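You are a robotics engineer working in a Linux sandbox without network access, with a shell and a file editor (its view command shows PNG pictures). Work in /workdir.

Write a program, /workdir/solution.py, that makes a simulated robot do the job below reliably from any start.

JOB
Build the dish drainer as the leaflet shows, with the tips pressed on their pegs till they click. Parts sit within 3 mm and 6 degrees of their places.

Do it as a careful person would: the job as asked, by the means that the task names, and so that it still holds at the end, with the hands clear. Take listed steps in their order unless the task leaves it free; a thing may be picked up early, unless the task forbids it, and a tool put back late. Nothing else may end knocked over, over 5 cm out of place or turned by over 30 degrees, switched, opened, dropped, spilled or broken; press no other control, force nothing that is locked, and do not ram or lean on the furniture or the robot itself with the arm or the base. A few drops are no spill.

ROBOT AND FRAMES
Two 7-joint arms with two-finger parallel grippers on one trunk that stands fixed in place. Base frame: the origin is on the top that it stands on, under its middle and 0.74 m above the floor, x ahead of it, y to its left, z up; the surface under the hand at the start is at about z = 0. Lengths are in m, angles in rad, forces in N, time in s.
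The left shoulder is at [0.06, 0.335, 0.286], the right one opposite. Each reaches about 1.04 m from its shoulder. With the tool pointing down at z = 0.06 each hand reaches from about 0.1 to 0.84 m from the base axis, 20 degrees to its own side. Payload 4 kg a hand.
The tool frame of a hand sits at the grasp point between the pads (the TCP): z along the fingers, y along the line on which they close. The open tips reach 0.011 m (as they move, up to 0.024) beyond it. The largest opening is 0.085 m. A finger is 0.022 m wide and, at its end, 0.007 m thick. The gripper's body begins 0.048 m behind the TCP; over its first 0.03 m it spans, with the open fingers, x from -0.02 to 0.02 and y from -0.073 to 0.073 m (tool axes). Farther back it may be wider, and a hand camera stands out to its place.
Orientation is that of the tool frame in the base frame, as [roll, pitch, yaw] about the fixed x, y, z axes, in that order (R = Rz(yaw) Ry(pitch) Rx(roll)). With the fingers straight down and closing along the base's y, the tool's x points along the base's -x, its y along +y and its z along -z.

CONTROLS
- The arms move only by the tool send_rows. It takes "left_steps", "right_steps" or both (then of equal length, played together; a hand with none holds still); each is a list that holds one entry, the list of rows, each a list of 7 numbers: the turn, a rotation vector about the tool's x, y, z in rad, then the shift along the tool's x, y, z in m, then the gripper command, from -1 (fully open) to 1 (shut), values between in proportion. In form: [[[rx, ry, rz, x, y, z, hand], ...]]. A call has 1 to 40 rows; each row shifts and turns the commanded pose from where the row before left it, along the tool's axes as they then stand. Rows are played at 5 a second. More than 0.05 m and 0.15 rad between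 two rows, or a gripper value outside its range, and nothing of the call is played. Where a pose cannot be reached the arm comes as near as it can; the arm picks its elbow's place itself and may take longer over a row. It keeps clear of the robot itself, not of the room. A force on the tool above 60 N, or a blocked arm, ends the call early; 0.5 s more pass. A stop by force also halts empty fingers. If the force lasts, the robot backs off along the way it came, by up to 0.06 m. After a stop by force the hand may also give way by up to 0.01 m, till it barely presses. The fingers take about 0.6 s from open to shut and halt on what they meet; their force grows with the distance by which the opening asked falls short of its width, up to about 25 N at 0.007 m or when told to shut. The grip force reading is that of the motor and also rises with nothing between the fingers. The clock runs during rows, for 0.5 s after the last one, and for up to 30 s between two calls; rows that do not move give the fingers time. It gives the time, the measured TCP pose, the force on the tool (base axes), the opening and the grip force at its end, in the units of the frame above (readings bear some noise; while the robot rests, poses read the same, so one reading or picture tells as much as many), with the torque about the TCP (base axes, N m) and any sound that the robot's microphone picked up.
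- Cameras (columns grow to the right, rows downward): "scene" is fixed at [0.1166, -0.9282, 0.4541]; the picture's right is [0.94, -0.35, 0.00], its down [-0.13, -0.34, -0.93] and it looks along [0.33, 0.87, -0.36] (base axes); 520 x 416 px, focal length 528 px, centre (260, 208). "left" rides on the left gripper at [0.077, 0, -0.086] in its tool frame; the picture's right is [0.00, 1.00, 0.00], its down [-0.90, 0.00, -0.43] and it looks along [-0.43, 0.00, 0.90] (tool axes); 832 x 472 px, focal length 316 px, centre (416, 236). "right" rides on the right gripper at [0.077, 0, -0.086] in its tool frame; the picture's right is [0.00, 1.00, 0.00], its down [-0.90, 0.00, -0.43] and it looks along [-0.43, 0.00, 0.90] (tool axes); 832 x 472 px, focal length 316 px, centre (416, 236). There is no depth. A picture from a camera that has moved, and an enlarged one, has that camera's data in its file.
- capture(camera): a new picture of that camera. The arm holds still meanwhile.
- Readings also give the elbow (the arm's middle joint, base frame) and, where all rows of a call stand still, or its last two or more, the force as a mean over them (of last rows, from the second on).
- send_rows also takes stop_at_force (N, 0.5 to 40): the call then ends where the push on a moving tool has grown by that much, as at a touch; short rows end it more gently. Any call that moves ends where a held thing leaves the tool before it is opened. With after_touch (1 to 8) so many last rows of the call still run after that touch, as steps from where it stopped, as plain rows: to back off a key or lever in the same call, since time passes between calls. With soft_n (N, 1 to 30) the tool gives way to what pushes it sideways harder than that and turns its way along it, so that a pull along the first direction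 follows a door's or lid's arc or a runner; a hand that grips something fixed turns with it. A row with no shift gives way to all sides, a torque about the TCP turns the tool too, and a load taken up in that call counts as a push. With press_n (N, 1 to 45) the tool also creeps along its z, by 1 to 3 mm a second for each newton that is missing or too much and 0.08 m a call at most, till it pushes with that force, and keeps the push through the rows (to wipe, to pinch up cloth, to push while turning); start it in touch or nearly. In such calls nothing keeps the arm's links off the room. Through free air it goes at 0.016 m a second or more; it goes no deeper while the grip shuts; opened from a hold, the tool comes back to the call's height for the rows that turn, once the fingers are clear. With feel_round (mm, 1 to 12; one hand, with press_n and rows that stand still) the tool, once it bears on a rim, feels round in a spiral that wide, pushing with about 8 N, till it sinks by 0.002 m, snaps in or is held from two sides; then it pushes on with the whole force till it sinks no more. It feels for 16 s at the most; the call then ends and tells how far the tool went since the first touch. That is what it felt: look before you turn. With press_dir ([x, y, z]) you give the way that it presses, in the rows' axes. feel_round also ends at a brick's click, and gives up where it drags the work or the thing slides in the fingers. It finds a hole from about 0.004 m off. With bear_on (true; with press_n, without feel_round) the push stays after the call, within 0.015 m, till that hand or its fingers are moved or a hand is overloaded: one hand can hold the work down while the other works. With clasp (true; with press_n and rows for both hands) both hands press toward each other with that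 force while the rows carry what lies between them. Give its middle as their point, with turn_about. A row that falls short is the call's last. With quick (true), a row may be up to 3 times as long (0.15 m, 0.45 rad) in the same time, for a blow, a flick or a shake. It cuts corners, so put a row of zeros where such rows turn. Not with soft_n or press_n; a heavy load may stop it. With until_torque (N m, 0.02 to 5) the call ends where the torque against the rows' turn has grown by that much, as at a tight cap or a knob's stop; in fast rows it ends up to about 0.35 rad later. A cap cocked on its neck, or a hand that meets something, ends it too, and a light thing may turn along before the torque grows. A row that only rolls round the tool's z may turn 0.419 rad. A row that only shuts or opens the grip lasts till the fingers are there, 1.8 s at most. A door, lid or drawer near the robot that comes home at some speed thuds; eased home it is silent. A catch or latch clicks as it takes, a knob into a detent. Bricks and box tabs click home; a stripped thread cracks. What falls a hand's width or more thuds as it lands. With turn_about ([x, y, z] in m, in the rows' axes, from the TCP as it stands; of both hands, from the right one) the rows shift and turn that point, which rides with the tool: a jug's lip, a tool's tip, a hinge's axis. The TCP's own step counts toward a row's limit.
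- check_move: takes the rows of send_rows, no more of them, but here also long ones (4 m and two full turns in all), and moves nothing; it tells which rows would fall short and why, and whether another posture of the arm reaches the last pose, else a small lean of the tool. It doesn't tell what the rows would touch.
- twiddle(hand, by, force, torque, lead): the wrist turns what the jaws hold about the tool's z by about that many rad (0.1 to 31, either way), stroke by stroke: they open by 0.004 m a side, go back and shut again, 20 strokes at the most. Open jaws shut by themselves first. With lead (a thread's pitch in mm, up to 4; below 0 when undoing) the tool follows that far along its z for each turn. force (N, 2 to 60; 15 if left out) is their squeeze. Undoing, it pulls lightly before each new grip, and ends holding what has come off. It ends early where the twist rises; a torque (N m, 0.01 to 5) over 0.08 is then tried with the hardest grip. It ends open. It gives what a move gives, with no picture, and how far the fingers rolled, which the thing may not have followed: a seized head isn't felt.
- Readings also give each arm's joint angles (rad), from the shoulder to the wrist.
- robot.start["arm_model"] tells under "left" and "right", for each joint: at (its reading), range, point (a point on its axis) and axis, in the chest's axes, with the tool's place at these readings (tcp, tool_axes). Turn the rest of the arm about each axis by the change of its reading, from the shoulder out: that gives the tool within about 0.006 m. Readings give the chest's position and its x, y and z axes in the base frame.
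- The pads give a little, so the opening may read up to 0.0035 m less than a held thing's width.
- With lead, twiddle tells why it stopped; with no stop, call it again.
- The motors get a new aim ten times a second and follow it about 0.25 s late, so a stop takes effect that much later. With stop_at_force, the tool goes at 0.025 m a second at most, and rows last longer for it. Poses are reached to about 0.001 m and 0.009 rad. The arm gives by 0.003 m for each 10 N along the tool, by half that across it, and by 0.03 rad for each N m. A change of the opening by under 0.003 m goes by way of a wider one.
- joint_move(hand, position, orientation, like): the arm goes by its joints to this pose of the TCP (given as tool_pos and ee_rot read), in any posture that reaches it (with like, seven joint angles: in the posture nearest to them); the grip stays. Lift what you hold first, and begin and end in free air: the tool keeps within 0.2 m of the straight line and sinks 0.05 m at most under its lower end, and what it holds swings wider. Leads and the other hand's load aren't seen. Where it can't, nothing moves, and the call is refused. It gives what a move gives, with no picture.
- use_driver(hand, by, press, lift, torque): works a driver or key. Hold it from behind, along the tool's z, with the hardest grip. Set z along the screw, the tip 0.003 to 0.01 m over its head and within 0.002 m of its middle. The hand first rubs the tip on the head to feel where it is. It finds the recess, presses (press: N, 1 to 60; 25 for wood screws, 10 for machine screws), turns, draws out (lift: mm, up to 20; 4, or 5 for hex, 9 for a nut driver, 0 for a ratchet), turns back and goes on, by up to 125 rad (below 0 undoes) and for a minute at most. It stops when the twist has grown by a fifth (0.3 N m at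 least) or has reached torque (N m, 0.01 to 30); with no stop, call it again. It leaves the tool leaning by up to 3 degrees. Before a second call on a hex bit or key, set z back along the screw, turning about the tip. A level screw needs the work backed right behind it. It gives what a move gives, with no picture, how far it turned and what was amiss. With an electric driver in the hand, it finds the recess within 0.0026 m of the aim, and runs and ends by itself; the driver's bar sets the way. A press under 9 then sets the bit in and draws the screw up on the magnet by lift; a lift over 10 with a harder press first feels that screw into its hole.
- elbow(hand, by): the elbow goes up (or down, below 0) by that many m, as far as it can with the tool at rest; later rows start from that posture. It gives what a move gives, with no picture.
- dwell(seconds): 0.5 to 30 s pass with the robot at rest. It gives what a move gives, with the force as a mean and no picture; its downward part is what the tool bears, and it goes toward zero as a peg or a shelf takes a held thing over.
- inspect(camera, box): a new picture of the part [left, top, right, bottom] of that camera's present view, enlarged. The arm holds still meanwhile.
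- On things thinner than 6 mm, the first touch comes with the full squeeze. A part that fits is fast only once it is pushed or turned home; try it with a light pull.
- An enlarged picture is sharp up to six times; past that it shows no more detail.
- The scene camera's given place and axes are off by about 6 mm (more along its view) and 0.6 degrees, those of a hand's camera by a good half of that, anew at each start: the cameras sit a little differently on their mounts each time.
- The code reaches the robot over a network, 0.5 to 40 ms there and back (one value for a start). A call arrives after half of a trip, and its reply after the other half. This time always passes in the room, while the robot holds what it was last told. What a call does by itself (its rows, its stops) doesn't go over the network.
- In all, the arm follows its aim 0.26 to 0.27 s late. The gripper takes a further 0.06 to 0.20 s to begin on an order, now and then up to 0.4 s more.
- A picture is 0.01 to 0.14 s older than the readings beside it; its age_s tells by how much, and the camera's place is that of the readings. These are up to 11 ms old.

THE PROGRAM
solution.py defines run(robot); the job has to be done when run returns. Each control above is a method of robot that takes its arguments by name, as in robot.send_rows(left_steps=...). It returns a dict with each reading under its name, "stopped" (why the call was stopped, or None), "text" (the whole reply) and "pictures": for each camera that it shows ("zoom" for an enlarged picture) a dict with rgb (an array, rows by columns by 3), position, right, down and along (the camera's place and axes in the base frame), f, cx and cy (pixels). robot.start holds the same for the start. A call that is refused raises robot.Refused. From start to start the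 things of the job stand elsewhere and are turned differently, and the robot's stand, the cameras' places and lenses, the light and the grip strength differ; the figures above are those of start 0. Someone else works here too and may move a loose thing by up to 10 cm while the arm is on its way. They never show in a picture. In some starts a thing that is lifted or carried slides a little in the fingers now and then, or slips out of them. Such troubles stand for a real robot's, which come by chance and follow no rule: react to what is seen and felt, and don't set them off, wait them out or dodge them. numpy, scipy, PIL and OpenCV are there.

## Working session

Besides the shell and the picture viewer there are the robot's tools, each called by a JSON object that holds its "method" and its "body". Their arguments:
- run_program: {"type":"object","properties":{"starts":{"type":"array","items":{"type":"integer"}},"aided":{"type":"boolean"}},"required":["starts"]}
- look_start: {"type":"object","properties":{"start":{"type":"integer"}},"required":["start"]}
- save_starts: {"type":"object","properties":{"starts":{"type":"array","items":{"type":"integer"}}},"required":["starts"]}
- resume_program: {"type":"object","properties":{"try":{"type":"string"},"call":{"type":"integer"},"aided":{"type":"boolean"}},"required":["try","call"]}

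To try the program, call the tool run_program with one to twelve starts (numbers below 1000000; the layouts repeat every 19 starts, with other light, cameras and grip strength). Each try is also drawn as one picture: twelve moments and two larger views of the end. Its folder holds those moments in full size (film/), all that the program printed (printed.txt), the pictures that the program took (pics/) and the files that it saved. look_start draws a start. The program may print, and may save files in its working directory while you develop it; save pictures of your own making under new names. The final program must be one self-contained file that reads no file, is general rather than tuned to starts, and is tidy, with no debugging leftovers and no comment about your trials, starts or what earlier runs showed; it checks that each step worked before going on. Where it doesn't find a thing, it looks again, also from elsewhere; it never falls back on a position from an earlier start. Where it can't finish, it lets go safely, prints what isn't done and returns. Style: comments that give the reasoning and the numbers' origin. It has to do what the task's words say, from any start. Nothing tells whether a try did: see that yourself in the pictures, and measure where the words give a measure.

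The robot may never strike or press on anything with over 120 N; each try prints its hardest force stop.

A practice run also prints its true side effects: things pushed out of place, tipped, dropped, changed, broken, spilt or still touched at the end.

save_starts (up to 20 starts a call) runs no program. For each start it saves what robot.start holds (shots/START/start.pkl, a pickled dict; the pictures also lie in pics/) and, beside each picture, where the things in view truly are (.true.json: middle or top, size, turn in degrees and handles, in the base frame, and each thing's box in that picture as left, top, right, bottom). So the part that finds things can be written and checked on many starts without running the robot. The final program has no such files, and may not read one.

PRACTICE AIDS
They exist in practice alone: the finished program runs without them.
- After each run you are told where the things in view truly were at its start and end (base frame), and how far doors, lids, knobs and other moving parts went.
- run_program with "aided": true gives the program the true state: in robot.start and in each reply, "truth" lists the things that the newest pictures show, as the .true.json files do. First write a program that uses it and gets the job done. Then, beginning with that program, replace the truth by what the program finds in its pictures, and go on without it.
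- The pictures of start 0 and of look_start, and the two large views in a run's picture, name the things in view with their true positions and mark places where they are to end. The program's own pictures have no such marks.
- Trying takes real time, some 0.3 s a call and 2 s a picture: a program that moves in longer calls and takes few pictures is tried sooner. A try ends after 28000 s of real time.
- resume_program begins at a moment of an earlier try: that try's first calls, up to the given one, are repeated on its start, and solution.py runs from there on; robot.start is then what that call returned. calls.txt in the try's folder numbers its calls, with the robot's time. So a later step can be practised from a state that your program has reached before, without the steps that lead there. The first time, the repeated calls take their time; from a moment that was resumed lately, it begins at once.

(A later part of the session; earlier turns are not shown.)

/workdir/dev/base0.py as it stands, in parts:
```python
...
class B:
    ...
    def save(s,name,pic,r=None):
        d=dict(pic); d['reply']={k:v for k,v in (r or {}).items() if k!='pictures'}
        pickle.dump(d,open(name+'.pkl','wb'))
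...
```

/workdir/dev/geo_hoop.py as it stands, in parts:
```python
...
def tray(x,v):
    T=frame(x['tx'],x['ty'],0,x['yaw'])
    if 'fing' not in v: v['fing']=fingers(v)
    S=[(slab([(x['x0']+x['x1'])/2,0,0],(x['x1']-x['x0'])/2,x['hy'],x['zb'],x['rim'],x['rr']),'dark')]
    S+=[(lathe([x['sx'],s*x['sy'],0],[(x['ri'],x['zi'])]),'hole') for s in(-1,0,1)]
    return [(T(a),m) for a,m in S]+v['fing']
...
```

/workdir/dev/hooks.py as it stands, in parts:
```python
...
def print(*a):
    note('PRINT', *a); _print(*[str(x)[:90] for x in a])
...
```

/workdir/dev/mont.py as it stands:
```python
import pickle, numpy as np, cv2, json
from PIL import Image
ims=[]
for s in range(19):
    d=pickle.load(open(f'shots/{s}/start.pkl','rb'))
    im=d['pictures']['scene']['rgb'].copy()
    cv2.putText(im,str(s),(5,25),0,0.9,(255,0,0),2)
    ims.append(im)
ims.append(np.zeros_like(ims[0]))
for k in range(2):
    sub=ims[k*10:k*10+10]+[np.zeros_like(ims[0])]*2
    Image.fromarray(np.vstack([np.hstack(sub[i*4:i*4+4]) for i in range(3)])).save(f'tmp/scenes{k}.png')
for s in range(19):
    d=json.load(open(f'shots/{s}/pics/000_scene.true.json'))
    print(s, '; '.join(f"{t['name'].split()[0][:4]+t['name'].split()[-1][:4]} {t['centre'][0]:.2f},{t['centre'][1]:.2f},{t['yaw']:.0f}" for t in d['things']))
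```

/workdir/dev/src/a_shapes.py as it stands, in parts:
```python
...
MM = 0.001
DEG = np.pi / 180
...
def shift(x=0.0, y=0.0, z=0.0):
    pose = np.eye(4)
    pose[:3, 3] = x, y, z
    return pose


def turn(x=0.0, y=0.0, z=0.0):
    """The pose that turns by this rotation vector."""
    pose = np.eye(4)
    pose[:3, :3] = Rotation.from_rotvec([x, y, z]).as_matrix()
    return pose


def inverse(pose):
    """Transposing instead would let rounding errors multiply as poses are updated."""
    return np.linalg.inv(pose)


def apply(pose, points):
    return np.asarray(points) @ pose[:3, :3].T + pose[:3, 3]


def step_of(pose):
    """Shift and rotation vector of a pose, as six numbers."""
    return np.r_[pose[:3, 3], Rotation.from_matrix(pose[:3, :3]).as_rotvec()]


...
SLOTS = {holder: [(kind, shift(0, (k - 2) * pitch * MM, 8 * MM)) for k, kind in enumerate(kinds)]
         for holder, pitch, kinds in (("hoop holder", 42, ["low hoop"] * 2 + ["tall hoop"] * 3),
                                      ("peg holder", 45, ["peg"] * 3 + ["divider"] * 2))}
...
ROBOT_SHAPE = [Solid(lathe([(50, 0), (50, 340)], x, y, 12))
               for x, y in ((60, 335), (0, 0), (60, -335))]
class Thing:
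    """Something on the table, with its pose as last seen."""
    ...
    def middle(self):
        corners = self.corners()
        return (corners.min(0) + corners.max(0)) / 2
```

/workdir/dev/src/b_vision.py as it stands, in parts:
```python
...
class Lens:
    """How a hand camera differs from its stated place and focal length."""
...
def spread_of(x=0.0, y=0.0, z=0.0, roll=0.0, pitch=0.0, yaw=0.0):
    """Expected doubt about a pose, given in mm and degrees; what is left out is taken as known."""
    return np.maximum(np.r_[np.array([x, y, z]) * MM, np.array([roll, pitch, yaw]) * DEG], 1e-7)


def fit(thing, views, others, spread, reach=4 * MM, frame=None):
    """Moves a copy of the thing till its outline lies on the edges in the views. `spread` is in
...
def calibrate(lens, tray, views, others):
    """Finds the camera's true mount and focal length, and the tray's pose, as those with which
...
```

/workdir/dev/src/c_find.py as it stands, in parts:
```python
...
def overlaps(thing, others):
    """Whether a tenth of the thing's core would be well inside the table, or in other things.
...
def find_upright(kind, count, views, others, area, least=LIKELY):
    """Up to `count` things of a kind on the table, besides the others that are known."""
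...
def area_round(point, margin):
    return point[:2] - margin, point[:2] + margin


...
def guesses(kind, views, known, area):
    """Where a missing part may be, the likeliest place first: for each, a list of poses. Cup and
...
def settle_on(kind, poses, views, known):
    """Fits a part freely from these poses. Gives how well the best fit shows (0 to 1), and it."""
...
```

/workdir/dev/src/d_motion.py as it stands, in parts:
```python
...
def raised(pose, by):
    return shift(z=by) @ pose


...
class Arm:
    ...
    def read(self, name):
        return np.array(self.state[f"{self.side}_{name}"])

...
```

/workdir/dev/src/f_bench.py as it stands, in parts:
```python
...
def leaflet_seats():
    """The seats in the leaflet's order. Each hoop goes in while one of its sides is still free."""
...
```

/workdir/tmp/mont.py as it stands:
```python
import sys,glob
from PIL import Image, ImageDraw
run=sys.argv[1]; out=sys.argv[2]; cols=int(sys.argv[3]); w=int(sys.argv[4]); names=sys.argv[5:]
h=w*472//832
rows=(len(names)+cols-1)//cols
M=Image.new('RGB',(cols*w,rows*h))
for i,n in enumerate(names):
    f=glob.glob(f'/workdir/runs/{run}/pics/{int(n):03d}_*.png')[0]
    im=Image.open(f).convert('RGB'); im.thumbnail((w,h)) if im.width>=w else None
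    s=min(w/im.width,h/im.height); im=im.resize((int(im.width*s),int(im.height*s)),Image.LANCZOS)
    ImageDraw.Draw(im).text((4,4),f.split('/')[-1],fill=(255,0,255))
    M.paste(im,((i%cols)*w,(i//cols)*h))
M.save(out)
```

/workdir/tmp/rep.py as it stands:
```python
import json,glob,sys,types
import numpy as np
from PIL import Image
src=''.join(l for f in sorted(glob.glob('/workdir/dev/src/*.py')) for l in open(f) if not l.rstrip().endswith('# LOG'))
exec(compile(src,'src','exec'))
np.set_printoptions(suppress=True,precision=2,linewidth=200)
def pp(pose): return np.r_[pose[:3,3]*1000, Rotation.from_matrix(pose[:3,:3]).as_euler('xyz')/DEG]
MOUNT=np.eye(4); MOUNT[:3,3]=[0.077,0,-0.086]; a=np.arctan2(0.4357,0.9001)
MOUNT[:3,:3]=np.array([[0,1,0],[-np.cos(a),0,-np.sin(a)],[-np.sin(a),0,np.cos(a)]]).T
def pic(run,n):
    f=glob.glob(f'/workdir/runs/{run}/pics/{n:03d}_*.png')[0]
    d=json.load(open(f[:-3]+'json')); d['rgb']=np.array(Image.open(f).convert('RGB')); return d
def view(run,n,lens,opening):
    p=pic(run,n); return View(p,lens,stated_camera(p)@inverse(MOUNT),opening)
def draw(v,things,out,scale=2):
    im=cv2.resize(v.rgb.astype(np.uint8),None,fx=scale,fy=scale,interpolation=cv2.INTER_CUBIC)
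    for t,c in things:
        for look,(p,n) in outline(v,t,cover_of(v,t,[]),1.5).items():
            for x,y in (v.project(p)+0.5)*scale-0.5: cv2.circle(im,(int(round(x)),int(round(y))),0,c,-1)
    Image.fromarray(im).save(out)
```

```bash
cd /workdir; diff <(cat tmp/src_v7/*.py) <(cat tmp/src_v8/*.py) | cut -c1-170 | head -150
```

```text
7c7,11
< a force stop, and looked at again once it is let go.
---
> a force stop, and looked at again once it is let go. A tip is pressed till its click is heard.
> 
> A part that has been moved or has slipped out of the fingers is searched for. If it then lies so
> that no grip leads to its seat, it is passed from hand to hand, laid down another way first, or
> pushed to where the fingers have room.
240a245,246
> # Seen edge-on, a divider's end is easily mixed up with the cup's rim unless only colour counts.
> SHAPES["divider edge-on"] = [Solid(SHAPES["divider"][0].points / MM, "teal alone")]
313c319,320
< BRIGHT, DARK, WARM = np.array([(0.5, 0.4, 0.1), (-0.5, -0.5, 0.0), (1.0, 0.2, -0.8)])
---
> BRIGHT, DARK, WARM, TEAL = np.array([(0.5, 0.4, 0.1), (-0.5, -0.5, 0.0), (1.0, 0.2, -0.8),
>                                      (-1.0, 0.7, 0.3)])
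315c322
<               "teal": [(-1.0, 0.7, 0.3), 0.3 * DARK], "cup": [WARM, 0.4 * BRIGHT],
---
>               "teal": [TEAL, 0.3 * DARK], "teal alone": [TEAL], "cup": [WARM, 0.4 * BRIGHT],
534a542,543
>     if not views:
>         return thing.pose, 0.0, 0.0
540,542c549,551
<     moved = np.eye(4)
<     for share in (1, 1, 0.6, 0.35, 0.2, 0.1, 0.1):
<         results = [measure(view, trial, cover, reach * share) for view, cover in zip(views, covers)]
---
>     change = np.eye(4)
>     for near in reach * np.array([1, 1, 0.6, 0.35, 0.2, 0.1, 0.1]):
>         results = [measure(view, trial, cover, near) for view, cover in zip(views, covers)]
548c557
<         slopes = motion_slopes(frame @ moved, points, directions)
---
>         slopes = motion_slopes(frame @ change, points, directions)
550,553c559,561
<         step = robust_step(slopes[found], wanted[found], noise, reach * share, step_of(moved),
<                            spread)
<         moved = moved @ pose_of(step)
<         trial.pose = frame @ moved @ in_frame
---
>         step = robust_step(slopes[found], wanted[found], noise, near, step_of(change), spread)
>         change = change @ pose_of(step)
>         trial.pose = frame @ change @ in_frame
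558c566
< def best_fit(kind, poses, views, others, spread, pivot):
---
> def best_fit(kind, poses, views, others, spread, pivot, reach=4 * MM):
562c570
<     results = [fit(Thing(kind, pose), views, others, spread, frame=pose @ pivot) for pose in poses]
---
>     results = [fit(Thing(kind, pose), views, others, spread, reach, pose @ pivot) for pose in poses]
903c911,913
<         turns = [np.eye(4), HAND_DOWN] + [turn(z=k * np.pi / 4) @ turn(y=np.pi / 2) for k in range(8)]
---
>         # It stands on either end, lies on its side, or rests on its bevel of 28 degrees.
>         turns = [np.eye(4), HAND_DOWN] + [turn(z=yaw * DEG) @ turn(y=pitch * DEG)
>                                           for yaw in range(0, 360, 45) for pitch in (90, 118)]
1997c2007
<             arm.feel([0, 0, -6 * MM], 2, MM)
---
>             arm.feel(7 * MM * arm.pose[:3, 2], 2, MM)
2033,2034c2043,2048
<         # The holders are so light that only a look tells whether one has come along.
<         if stuck or (holder and is_gone(holder, [arm.look()], self.things(), 0.7)):
---
>         if holder and not stuck:
>             # The holders are so light that only a look tells whether one has come along.
>             view = arm.look()
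>             self.follow_holder(holder, view)
>             stuck = is_gone(holder, [view], self.things(), 0.7)
>         if stuck:
2085a2100,2103
>         model, pitches, reach = thing.kind, (0, -8, 8), 4 * MM
>         if thing.kind == "divider" and not loose:
>             # Only its short end tells its pitch: too little to rank guesses, so it is sought widely.
>             model, pitches, reach = "divider edge-on", (0,), (16 if search else 4) * MM
2087c2105
<                                for roll in rolls for pitch in (0, -8, 8) if search]
---
>                                for roll in rolls for pitch in pitches if search]
2089,2090c2107,2108
<         thing.pose, share, length = best_fit(thing.kind, starts, [view], self.things(thing),
<                                              spread * (1 if search else 0.6), pads)
---
>         thing.pose, share, length = best_fit(model, starts, [view], self.things(thing),
>                                              spread * (1 if search else 0.6), pads, reach)
2141c2159,2160
<         if distance(arm.pose, first) < 5 * MM:
---
>         # Fingertips that have met a rim beside the part may still be low enough to push it.
>         if distance(arm.pose, first) < max(5 * MM, 0.6 * np.ptp(thing.corners()[:, 2])):
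2391c2410
<         at the end. The tips are known to be on by their clicks."""
---
>         and set right. The tips are known to be on by their clicks. Tells whether all was well."""
2396,2402c2415,2422
<         for seat in self.seats:
<             if seat.part and not seat.clicked and seat not in bases:
<                 miss = self.misfit(seat, seat.part, views)
<                 if miss is None or miss > TOLERANCE:
<                     self.loose.append(seat.part)
<                     seat.part, seat.done = None, False
<                     self.fill(seat)
---
>         misses = {seat: self.misfit(seat, seat.part, views) for seat in self.seats
>                   if seat.part and not seat.clicked and seat not in bases}
>         amiss = [seat for seat, miss in misses.items() if miss is None or miss > WELL_PLACED]
>         for seat in amiss:
>             self.loose.append(seat.part)
>             seat.part, seat.done = None, False
>             self.fill(seat)
>         return not amiss
2415,2417c2435,2437
<         for seat in self.seats:
<             checkpoint(self.working.robot, self, seat.name)  # LOG
<             note(seat.name)  # LOG
---
>         # A part that had to be left out may have room once the others are gone: hence twice.
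>         for seat in self.seats * 2:
>             if not seat.part: checkpoint(self.working.robot, self, seat.name); note(seat.name)  # LOG
2423c2443,2444
<         self.inspect()
---
>         if not self.inspect():
>             self.inspect()
2432,2433c2453,2455
<         except Trouble as trouble:
<             print(trouble)
---
>         except Exception as trouble:  # whatever it is, the hand still has to let go and leave
>             print(f"Broke off: {trouble}")
>             import traceback; note(traceback.format_exc())  # LOG
```

```bash
cd /workdir/runs; awk '/^divider 2/{p=1} /inspect/{p=0} p' 022_start149/log.txt | cut -c1-170 | head -60
```

```text
divider 2
  grip right cost 0.21 site [ 0.  0. 80.] 16.0 0.0 [ 503.61 -111.59   97.64 -179.02    0.     87.12] [435.95  -6.14 101.07 180.     0.    90.12] 727.0
  pre-pick [-1.02 -6.29 -0.07 -2.83  0.    0.46]
    there? [0.   0.   0.01 0.   0.   0.03] 0.8 0.78 0.1 98 
    there? [ 0.15 -0.47  0.   -0.13  0.16 -0.2 ] 0.49 0.5 0.13 99 !!
  closed 3.9 33.7 [ 0.1 -0.5  0.1] [ 1.6  -1.25  0.4 ]
  held [-0.27  0.34 -0.27  0.09  0.27  0.38] 0.73 0.12 100 
  drainer [-0.02  0.25  0.15] 0.45 1.76 
  held [-0.03  0.03 -0.04 -0.05 -0.14 -0.03] 0.76 0.13 101 
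  base cup [  1.44   0.19 359.57] 0.7 0.85
  sink 72 3 -> [-1.22 -0.92 71.69] [ 0.1  0.5 -0.8]
  sink 3 5 -> [-0.43 -0.56  3.8 ] [-0.3  1.   1. ]
  sink -2 2.5 -> [-0.43 -0.54  3.8 ] [1.  0.6 0.7]
  stuck !!
  sink 3 5 -> [-0.53 -0.12  3.7 ] [-0.4 -1.1  3.7]
  sink -2 2.5 -> [-0.72 -0.41  3.79] [0.4 0.5 1.7]
  stuck !!
  sink 3 5 -> [-0.53 -0.16  3.6 ] [ 0.  -0.3  3. ]
  sink -2 2.5 -> [-0.42 -0.32  3.69] [-0.5 -0.4  0.4]
  stuck !!
  again !!
  held [ 0.26  0.12 -3.17  0.02 -0.48  0.12] 0.84 0.11 102 !!
  drainer [-0.16 -0.36  0.11] 0.54 1.74 
  held [ 0.06 -0.35  0.04 -0.04 -0.19 -0.11] 0.91 0.12 103 
  base cup [-0.15 -0.19 -0.09] 0.76 0.84
  sink 72 3 -> [ 0.01 -0.12 71.27] [-0.7 -0.4  0.1]
  sink 3 5 -> [-0.4   0.29  4.87] [-0.1 -0.7 -0.1]
  stuck !!
  sink 3 5 -> [-0.4   0.59  0.27] [-1.9  0.1  4.7]
  sink -2 2.5 -> [-0.58  0.69  0.37] [-0.2 -0.2  1. ]
  placed divider 2 [-0.32 -3.7  -0.1  -1.48 -0.34 -0.47] miss 2.57 0.99 0.11 !!
    there? [-0.03 -0.04  0.01 -0.02 -0.01  0.04] 0.99 0.93 0.11 104 
  correcting right 0.14 0.02
  closed 3.9 34.0 [-0.6 -0.8 -0.1] [-1.26 -0.14 -0.64]
  sink 3 5 -> [-0.31  0.31  1.87] [-1.6  0.7  0.6]
  sink -2 2.5 -> [ 0.09 -0.09 -0.03] [-1.4 -0.1 -0.1]
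  placed divider 2 [-0.38 -2.87 -0.15 -1.66 -0.44  0.18] miss 1.72 0.98 0.1 
    there? [-0.02 -0.02  0.02 -0.01 -0.02  0.04] 0.97 0.93 0.1 105 
```

```bash
cd /workdir/tmp; cat > r2.py <<'EOF'
exec(open('rep.py').read())
ims=[]
for run,ns in (('028_start184',(632,660,800,934)),('028_start185',(511,539,569,679))):
    for n in ns:
        p=pic(run,n)['rgb']; ims.append(cv2.resize((255*(p[170:472,376:456]/255.)**0.6).astype(np.uint8),None,fx=2.8,fy=2.8,interpolation=cv2.INTER_CUBIC))
Image.fromarray(np.hstack(ims)).save('m1.png')
EOF
python r2.py
```

```text
(no output)
```

View /workdir/tmp/m1.png

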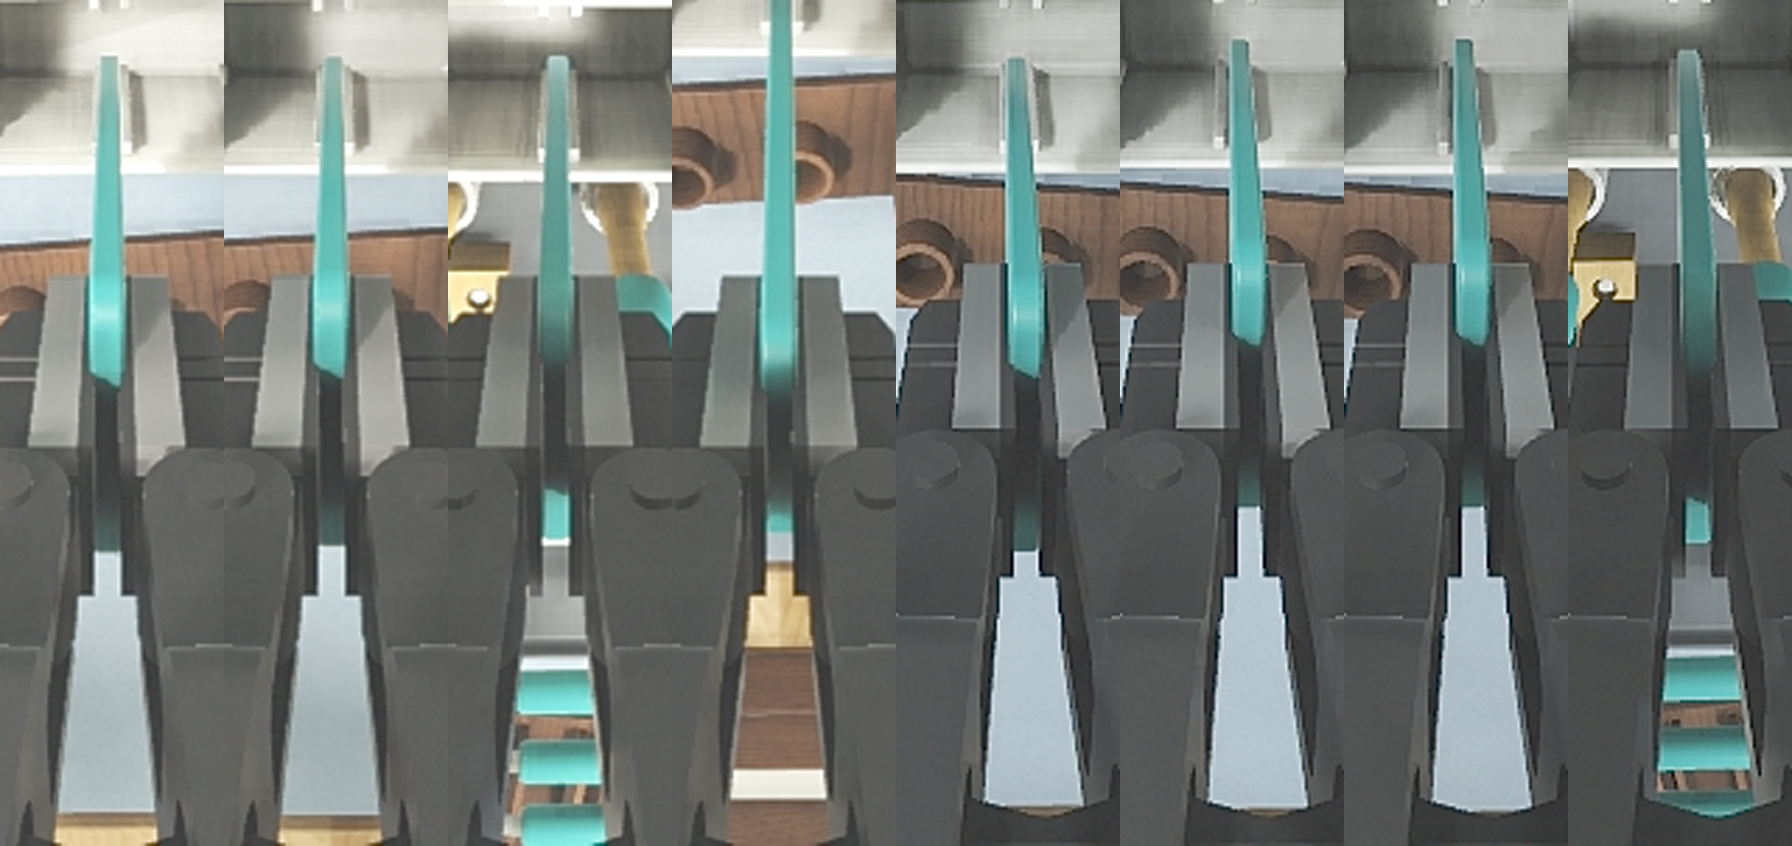

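```bash
cd /workdir; python tmp/mont.py 028_start181 tmp/m1.png 3 640 132 136 148 171 178 242 270 274 278 285 289 300 303 315 333 362 378 393 401 422 427 434 437 445; python - <<'EOF'
for run,a,b in (('028_start181',105,400),):
    L=[l.split() for l in open('runs/'+run+'/calls.txt')]
    prev=0;out=[]
    for l in L:
        n,t=int(l[0]),float(l[1])
        if a<=n<=b and l[3]!='check_move': out.append(f"{t-prev:.1f}" if l[3]=='send_rows' else ('\n' if l[3]=='capture' else '')+f"[{n}{l[3][:4]}]")
        prev=t
    print(run,' '.join(out).replace('send',''))
EOF
```

```text
028_start181 5.6 1.6 5.6 [110insp] 2.3 0.9 2.8 [114insp] 1.5 2.1 0.8 9.3 0.8 1.5 1.6 2.7 
[125capt] 5.4 
[128capt] 1.2 [130join] 1.3 
[132capt] 1.1 2.1 
[136capt] 5.4 
[139capt] 5.4 
[142capt] 2.2 2.0 
[146capt] 5.3 
[149capt] 5.3 [152insp] 2.1 1.5 
[156capt] 5.4 
[159capt] 5.4 
[162capt] 2.1 1.8 
[166capt] 5.4 
[169capt] 5.4 [172insp] 2.1 8.6 2.2 
[177capt] 7.5 
[180capt] 3.0 
[183capt] 3.3 1.4 7.5 
[189capt] 7.6 
[192capt] 3.2 
[195capt] 3.6 1.0 4.6 
[201capt] 5.4 
[204capt] 5.3 
[207capt] 2.0 5.2 
[211capt] 5.3 
[214capt] 5.4 
[217capt] 1.7 5.7 
[221capt] 5.4 
[224capt] 5.4 
[227capt] 1.8 1.6 
[231capt] 5.3 
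[234capt] 5.3 [237insp] 3.4 3.7 [241insp] 2.2 1.0 2.7 [245insp] 1.4 2.2 0.7 6.7 
[251capt] 2.0 4.4 [255insp] 2.3 2.8 1.2 1.5 1.7 4.3 5.4 
[265capt] 2.1 0.9 
[268capt] 1.0 0.9 1.0 2.2 1.6 1.8 1.1 1.8 1.0 1.8 2.7 
[280capt] 1.7 0.8 
[283capt] 1.1 2.1 4.2 1.4 1.7 1.0 1.8 1.0 1.8 2.8 
[294capt] 2.1 0.8 
[297capt] 1.0 0.9 2.2 1.8 1.8 1.2 1.8 1.1 1.7 2.8 
[308capt] 1.8 0.8 
[311capt] 1.1 2.1 2.5 1.4 1.7 1.2 1.8 1.3 1.7 2.6 
[322capt] 1.8 0.8 
[325capt] 1.2 1.0 0.9 2.0 1.7 1.8 1.1 1.8 1.3 1.7 2.8 
[337capt] 2.1 0.8 [340insp] 1.3 2.2 1.6 1.8 1.1 1.8 1.2 1.7 2.8 3.0 [352join] 3.0 
[354capt] 1.5 3.5 1.2 1.7 1.6 5.3 
[362capt] 5.3 
[365capt] 5.4 
[368capt] 1.6 1.9 
[372capt] 5.3 
[375capt] 5.4 
[378capt] 2.6 4.4 
[382capt] 2.3 0.9 1.0 2.8 
[387capt] 1.4 2.0 0.8 3.6 
[393capt] 2.2 0.8 
[396capt] 1.0 1.0 2.2 1.5
```

View /workdir/tmp/m1.png

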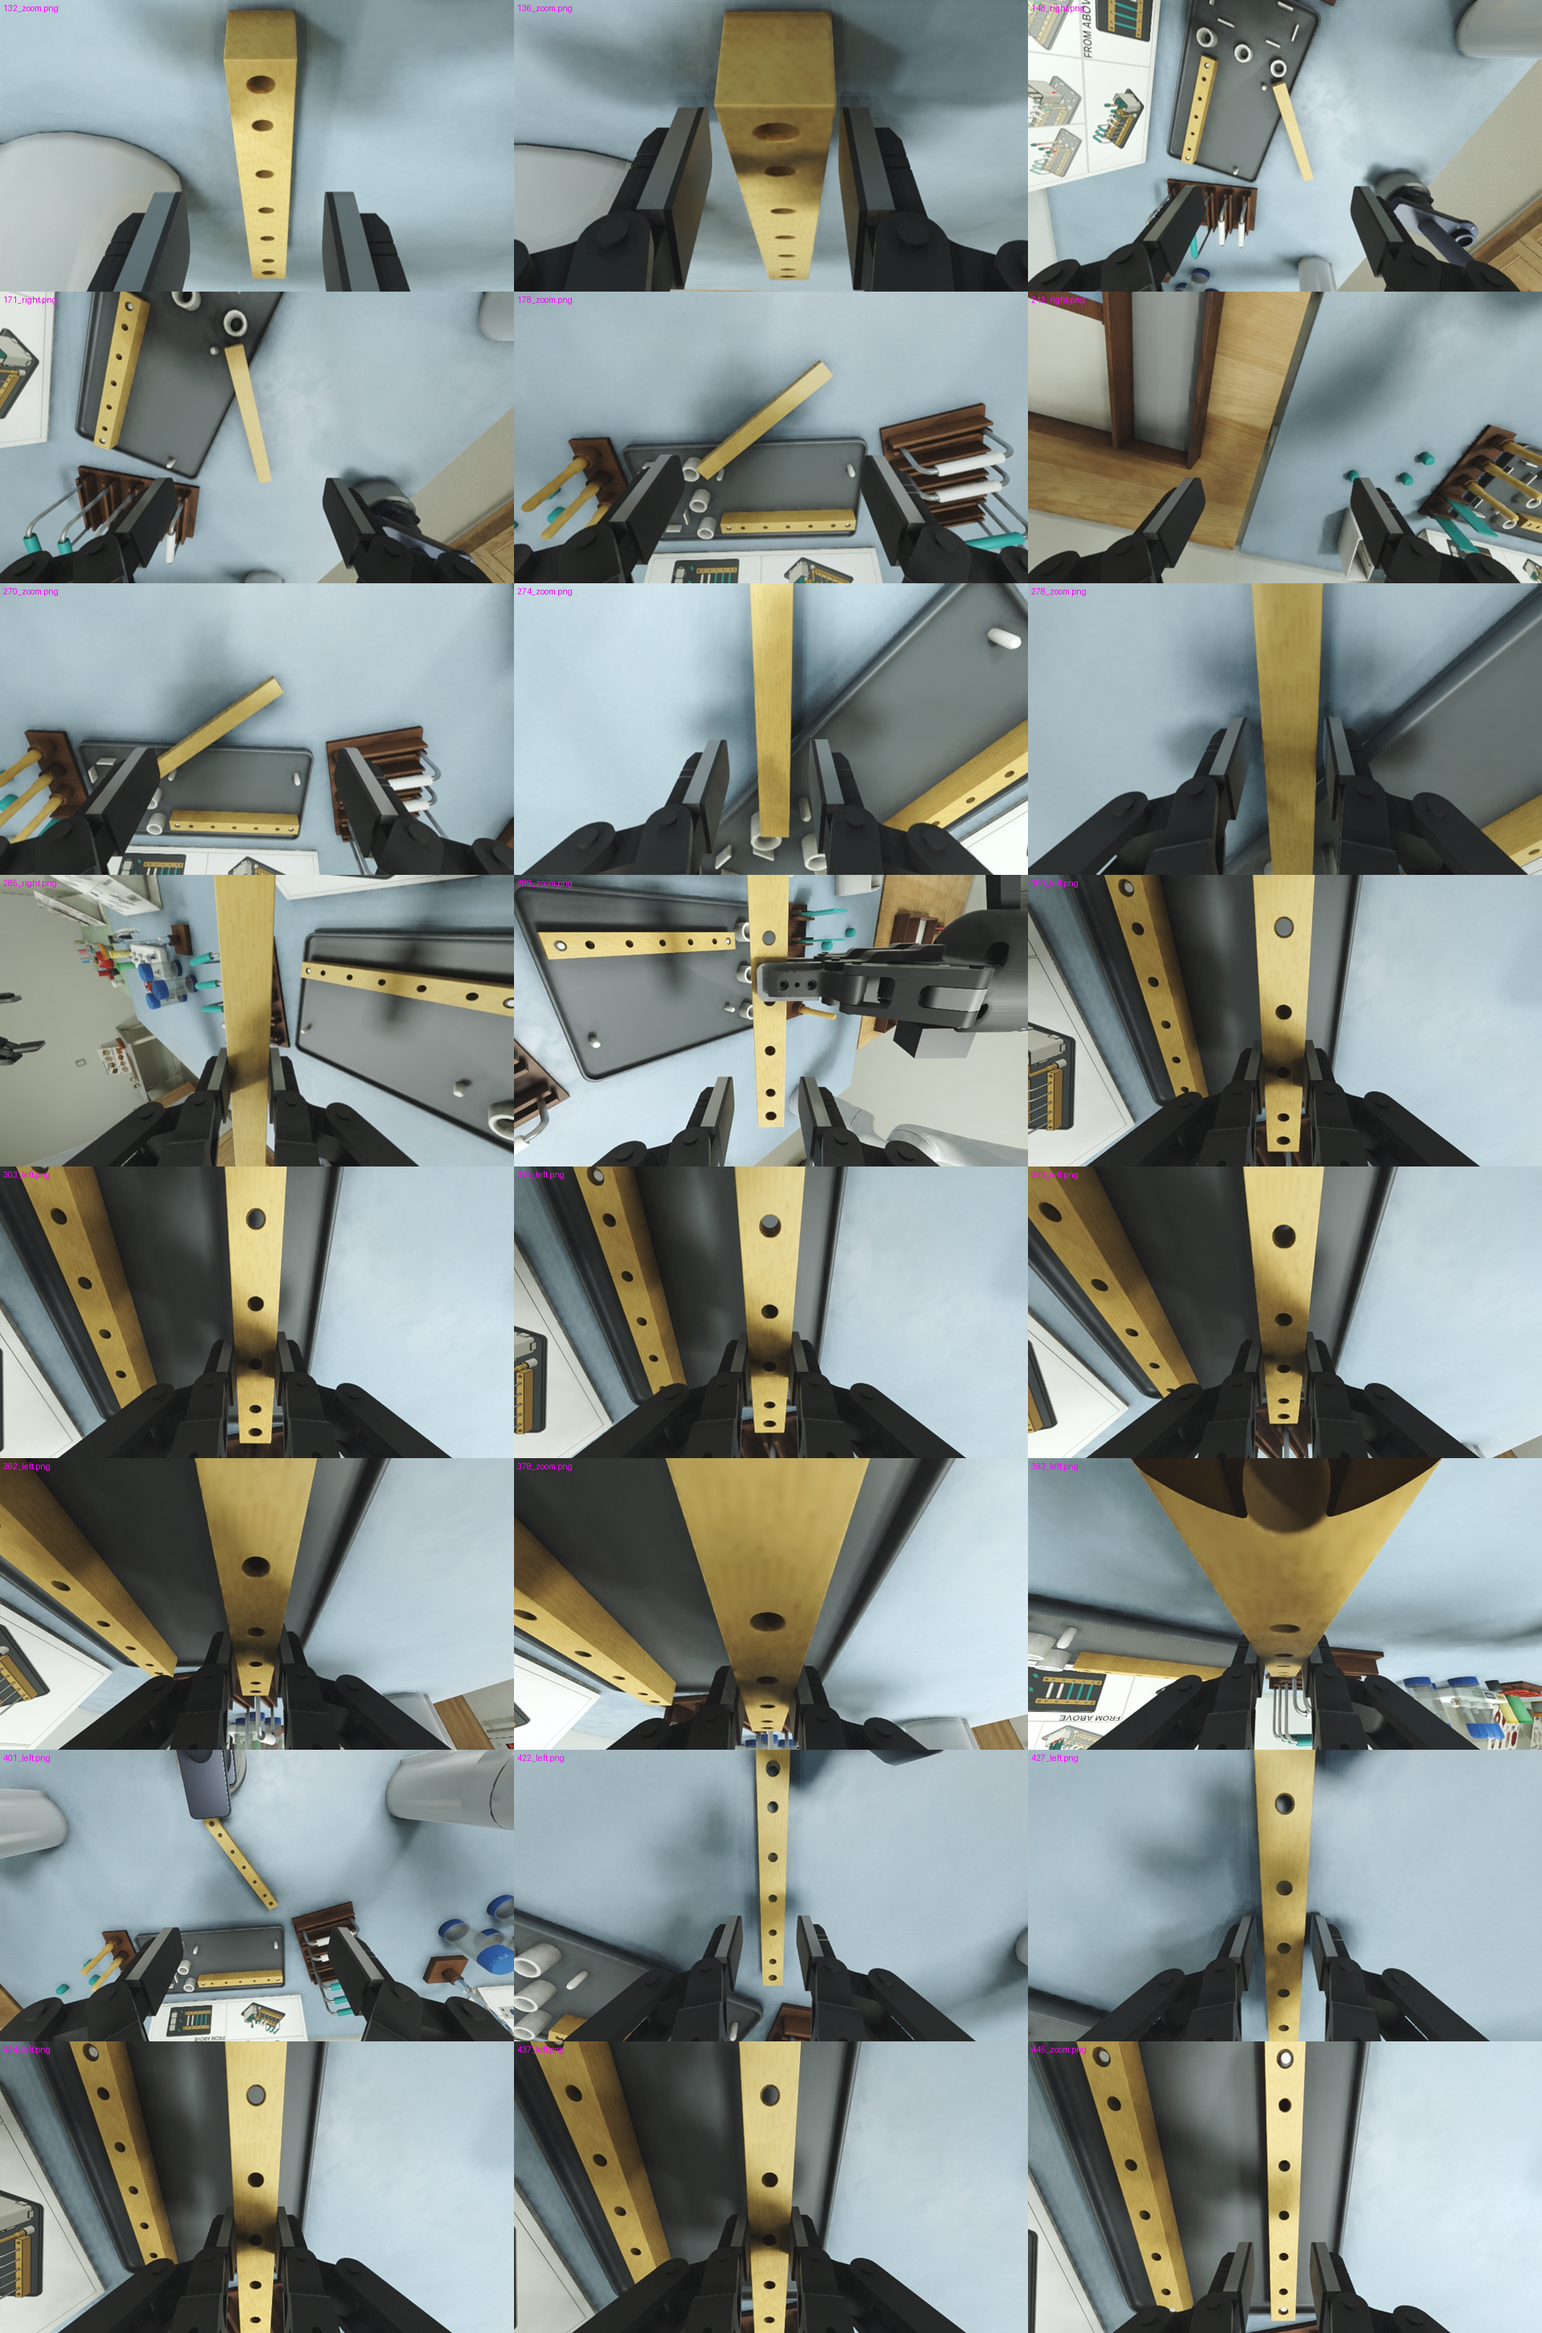

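```bash
cd /workdir/tmp; cat > r3.py <<'EOF'
exec(open('rep.py').read())
run='028_start181'
lens=Lens(); tray=Thing('tray',shift(0.415,-0.07)@turn(z=-89.5*DEG))
print(calibrate(lens,tray,[view(run,n,lens,0.085) for n in (85,89,92,96)],[]),pp(tray.pose),step_of(lens.offset)*1000)
home=tray.pose@leaflet_seats()[1].offset
print('home',pp(home), pp(tray.pose@leaflet_seats()[0].offset))
ims=[]
for n in (300,303,315,318,330,333,345,348,434,437):
    v=view(run,n,lens,0.022)
    best=None
    for pitch in (0,-5,5):
      for h in (0.03,0.06):
        for dx in (-3,0,3):
          p0=raised(home,h)@shift(dx*MM)@turn(y=pitch*DEG)
          r=fit(Thing('rail',p0),[v],[],spread_of(4,4,6,2,5,3),6*MM)
          if best is None or r[1]*r[2]>best[1]*best[2]: best=r
    pose,share,l=best
    rel=inverse(home)@pose
    r1=fit(Thing('rail',tray.pose@leaflet_seats()[0].offset),[v],[Thing('rail',pose)],spread_of(2,2,yaw=1))
    print(n,'rel',pp(rel),round(share,2),'ends',apply(rel,[[0.095,0,0],[-0.095,0,0]]).ravel()*1000,'tool',pp(v.tool),'rail1',pp(r1[0])[[0,1,5]])
    if n in (303,437):
        draw(v,[(Thing('rail',pose),(255,0,0)),(tray,(0,255,0))],'d.png',1); ims.append(np.array(Image.open('d.png')))
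Image.fromarray(np.hstack(ims)).save('m1.png')
EOF
python r3.py
```

```text
0.864244741873805 [415.08 -69.84   0.02  -0.    -0.   -89.94] [-0.31  1.54  8.15 -4.48  7.08 -0.27]
home [365.02 -11.89   8.52  -0.    -0.   -89.94] [465.02 -11.79   8.52  -0.    -0.   -89.94]
300 rel [ 1.34  2.51 60.51 -0.01 -0.13  0.11] 0.88 ends [ 96.34   2.69  60.72 -93.66   2.33  60.3 ] tool [ 367.15  -13.91   95.43 -179.75   -0.27  -89.76] rail1 [465.33 -11.1  -89.89]
303 rel [-1.02 -1.87 29.62  0.13  0.    0.09] 0.87 ends [ 93.98  -1.72  29.61 -96.02  -2.01  29.62] tool [362.75 -11.62  64.5  179.9   -0.15 -89.77] rail1 [464.9  -11.09 -89.92]
315 rel [ 1.34  0.34 51.72  0.02 -7.27 -0.04] 0.76 ends [ 95.58   0.27  63.74 -92.89   0.4   39.7 ] tool [365.09 -12.96  86.57 179.78  -0.7  -89.94] rail1 [465.4  -11.2  -89.89]
318 rel [-0.27  0.38 28.92  0.1   0.02  0.04] 0.75 ends [ 94.73   0.45  28.88 -95.27   0.32  28.95] tool [ 365.1   -14.64   63.51 -179.98    6.66  -89.85] rail1 [465.23 -11.41 -89.85]
330 rel [-2.26 -0.79 52.8   0.25 -7.02  0.64] 0.76 ends [ 92.02   0.27  64.41 -96.54  -1.84  41.19] tool [ 363.85  -11.52   87.27 -179.61    5.5   -89.23] rail1 [465.41 -11.2  -89.87]
333 rel [-1.23  0.48 27.07 -0.01  0.14  0.29] 0.77 ends [ 93.77   0.96  26.84 -96.23  -0.    27.31] tool [365.25 -15.74  61.09 179.92  12.74 -89.68] rail1 [464.75 -11.55 -89.86]
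345 rel [ 1.4  -2.55 52.06 -0.06 -6.88  0.43] 0.71 ends [ 95.71  -1.85  63.44 -92.91  -3.26  40.68] tool [362.25 -17.32  85.82 179.97  12.32 -89.63] rail1 [465.38 -11.33 -89.9 ]
348 rel [ 0.28  1.41 27.7   0.13  0.12 -0.47] 0.75 ends [ 95.27   0.63  27.5  -94.72   2.18  27.89] tool [366.05 -19.5   60.86 179.89  19.51 -90.52] rail1 [465.12 -11.54 -90.  ]
434 rel [-0.78 -0.6  60.57  0.26  0.   -0.32] 0.95 ends [ 94.21  -1.13  60.57 -95.78  -0.07  60.58] tool [ 363.98  -12.37   95.19 -179.82   -0.31  -90.15] rail1 [465.41 -11.3  -89.9 ]
437 rel [-0.18 -0.53 29.14  0.04  0.1   0.18] 0.96 ends [ 94.82  -0.23  28.98 -95.18  -0.82  29.31] tool [364.18 -12.96  63.67 179.7   -0.17 -89.65] rail1 [465.22 -11.29 -89.87]
```

View /workdir/tmp/m1.png

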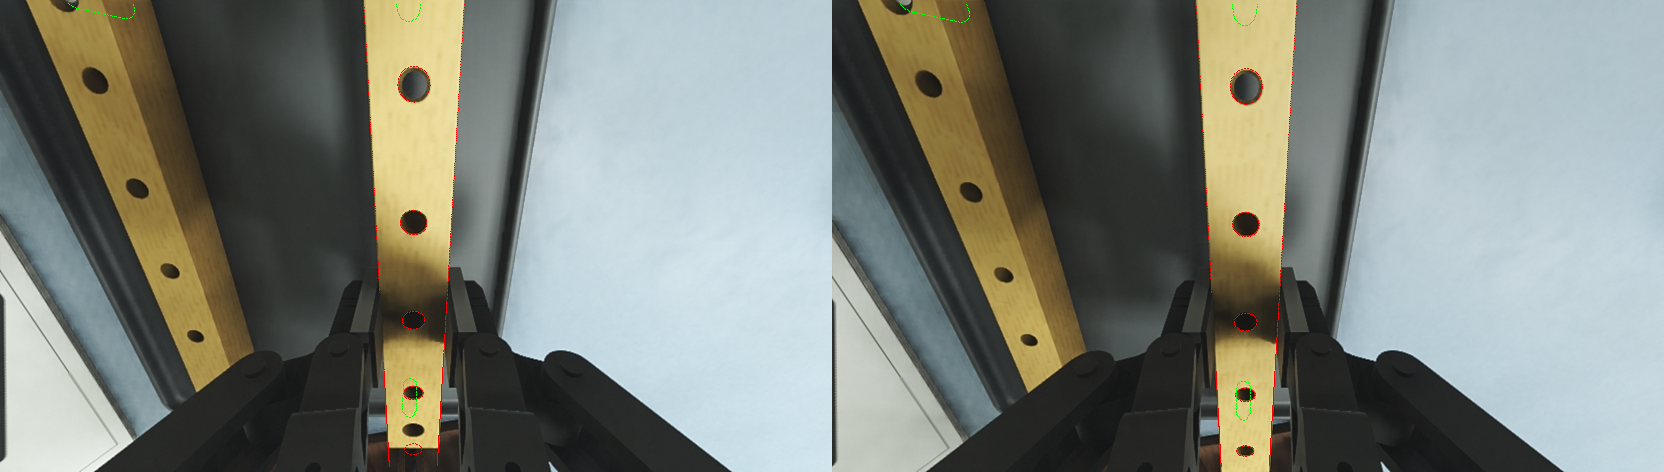

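```bash
cd /workdir/tmp; python mont.py 028_start181 m1.png 3 640 148 151 156 160 164 167 171 175 178 193 196 199 263 266 270; cat > r4.py <<'EOF'
exec(open('rep.py').read())
run='028_start181'
lens=Lens(); tray=Thing('tray',shift(0.415,-0.07)@turn(z=-89.5*DEG))
print(calibrate(lens,tray,[view(run,n,lens,0.085) for n in (69,72,76,79)],[]),pp(tray.pose),step_of(lens.offset)*1000)
known=[tray,Thing('rail',tray.pose@leaflet_seats()[0].offset),Thing("robot", np.eye(4), ROBOT_SHAPE)]
for h,p in (('hoop holder',shift(.39,.215)@turn(z=-75*DEG)),('peg holder',shift(.417,-.291)@turn(z=-90*DEG))):
    known.append(Thing(h,p)); known+=[Thing(k,p@s) for k,s in SLOTS[h]]
known+=[Thing('tip',shift(*p)) for p in ((.477,-.5),(.451,-.398),(.398,-.387))]+[Thing('cup',shift(.616,-.434)@turn(z=194*DEG))]
import pickle
for ns in ((148,151,156),(160,164,167),(171,175,178),(263,266,270)):
    views=[view(run,n,lens,0.085) for n in ns]
    if ns[0]==148:
        known+=find_upright('leaflet',1,views,known,(np.array([.03,-.6]),np.array([.77,.5])),0.2)
    area=area_round(np.array([.29,-.05]),.2)
    for poses in guesses('rail',views,known,area):
        value,t=settle_on('rail',poses,views,known)
        print(ns,'guess',Thing('rail',poses[0]).middle()*1000,poses[0][:3,0],'->',round(value,2),t.middle()*1000,pp(t.pose)[3:],overlaps(t,known))
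        if value>0.4:
            ims=[]
            for v in views: draw(v,[(t,(255,0,0))],'d.png',1); ims.append(np.array(Image.open('d.png').resize((832,472))))
            Image.fromarray(np.hstack(ims)).save(f'd{ns[0]}.png')
EOF
python r4.py
```

```text
0.8257403189066059 [414.52 -70.35   0.04   0.    -0.   -89.85] [ 5.42 -1.63  7.73  4.99 -9.7  -0.74]
(148, 151, 156) guess [326.48 -99.68  27.09] [-0.58  0.81 -0.11] -> 0.43 [322.92 -96.52  28.74] [ 82.52   5.58 128.99] False
(148, 151, 156) guess [263.44 -16.19  23.51] [-0.23  0.41 -0.88] -> 0.54 [268.11 -28.66  22.25] [173.    5.4 129. ] False
(148, 151, 156) guess [281.63 -36.74  28.82] [-0.19  0.37 -0.91] -> 0.73 [277.97 -40.9   22.35] [172.88   5.44 128.97] False
(148, 151, 156) guess [252.93  -5.34  34.6 ] [-0.27  0.39 -0.88] -> -0.84 [249.96 -12.54  95.3 ] [161.62  54.65 114.72] False
(160, 164, 167) guess [309.16 -78.01  24.86] [-0.61  0.79 -0.05] -> 0.58 [291.3  -57.81  23.7 ] [173.15   5.29 128.95] False
(160, 164, 167) guess [253.04  -2.43  19.98] [ 0.13  0.21 -0.97] -> -0.9 [250.92  -6.26 106.94] [ 5.44 76.92 61.25] False
(160, 164, 167) guess [240.33  17.33  18.08] [-0.14 -0.25  0.96] -> -0.9 [237.33  14.81 105.52] [ 74.69 -70.96 -87.43] False
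(171, 175, 178) guess [326.44 -99.56  26.21] [-0.6   0.8  -0.04] -> 0.51 [322.87 -96.67  28.69] [ 83.16   5.34 128.93] False
(171, 175, 178) guess [253.23  -4.85  24.62] [ 0.57 -0.72  0.38] -> 0.59 [270.09 -31.21  21.92] [-173.24   -5.24  -51.09] False
(171, 175, 178) guess [282.59 -38.07  25.99] [ 0.16 -0.37  0.92] -> -0.84 [279.93 -42.49  87.29] [139.34 -45.63 -67.31] False
(263, 266, 270) guess [320.06 -91.7   25.28] [-0.64  0.75  0.17] -> 0.66 [302.31 -71.05  25.87] [172.94   5.37 128.92] False
(263, 266, 270) guess [263.81 -13.48  22.06] [-0.15  0.31 -0.94] -> -0.79 [260.32 -15.2   94.11] [110.38  53.22 104.98] False
(263, 266, 270) guess [250.04   4.13  20.6 ] [-0.16  0.37 -0.92] -> -0.85 [246.7    1.2   93.83] [123.5   52.19 105.9 ] False
(263, 266, 270) guess [221.57  32.86  23.  ] [-0.27  0.42 -0.87] -> -0.95 [223.38  29.51  99.2 ] [172.62  60.51 124.18] False
```

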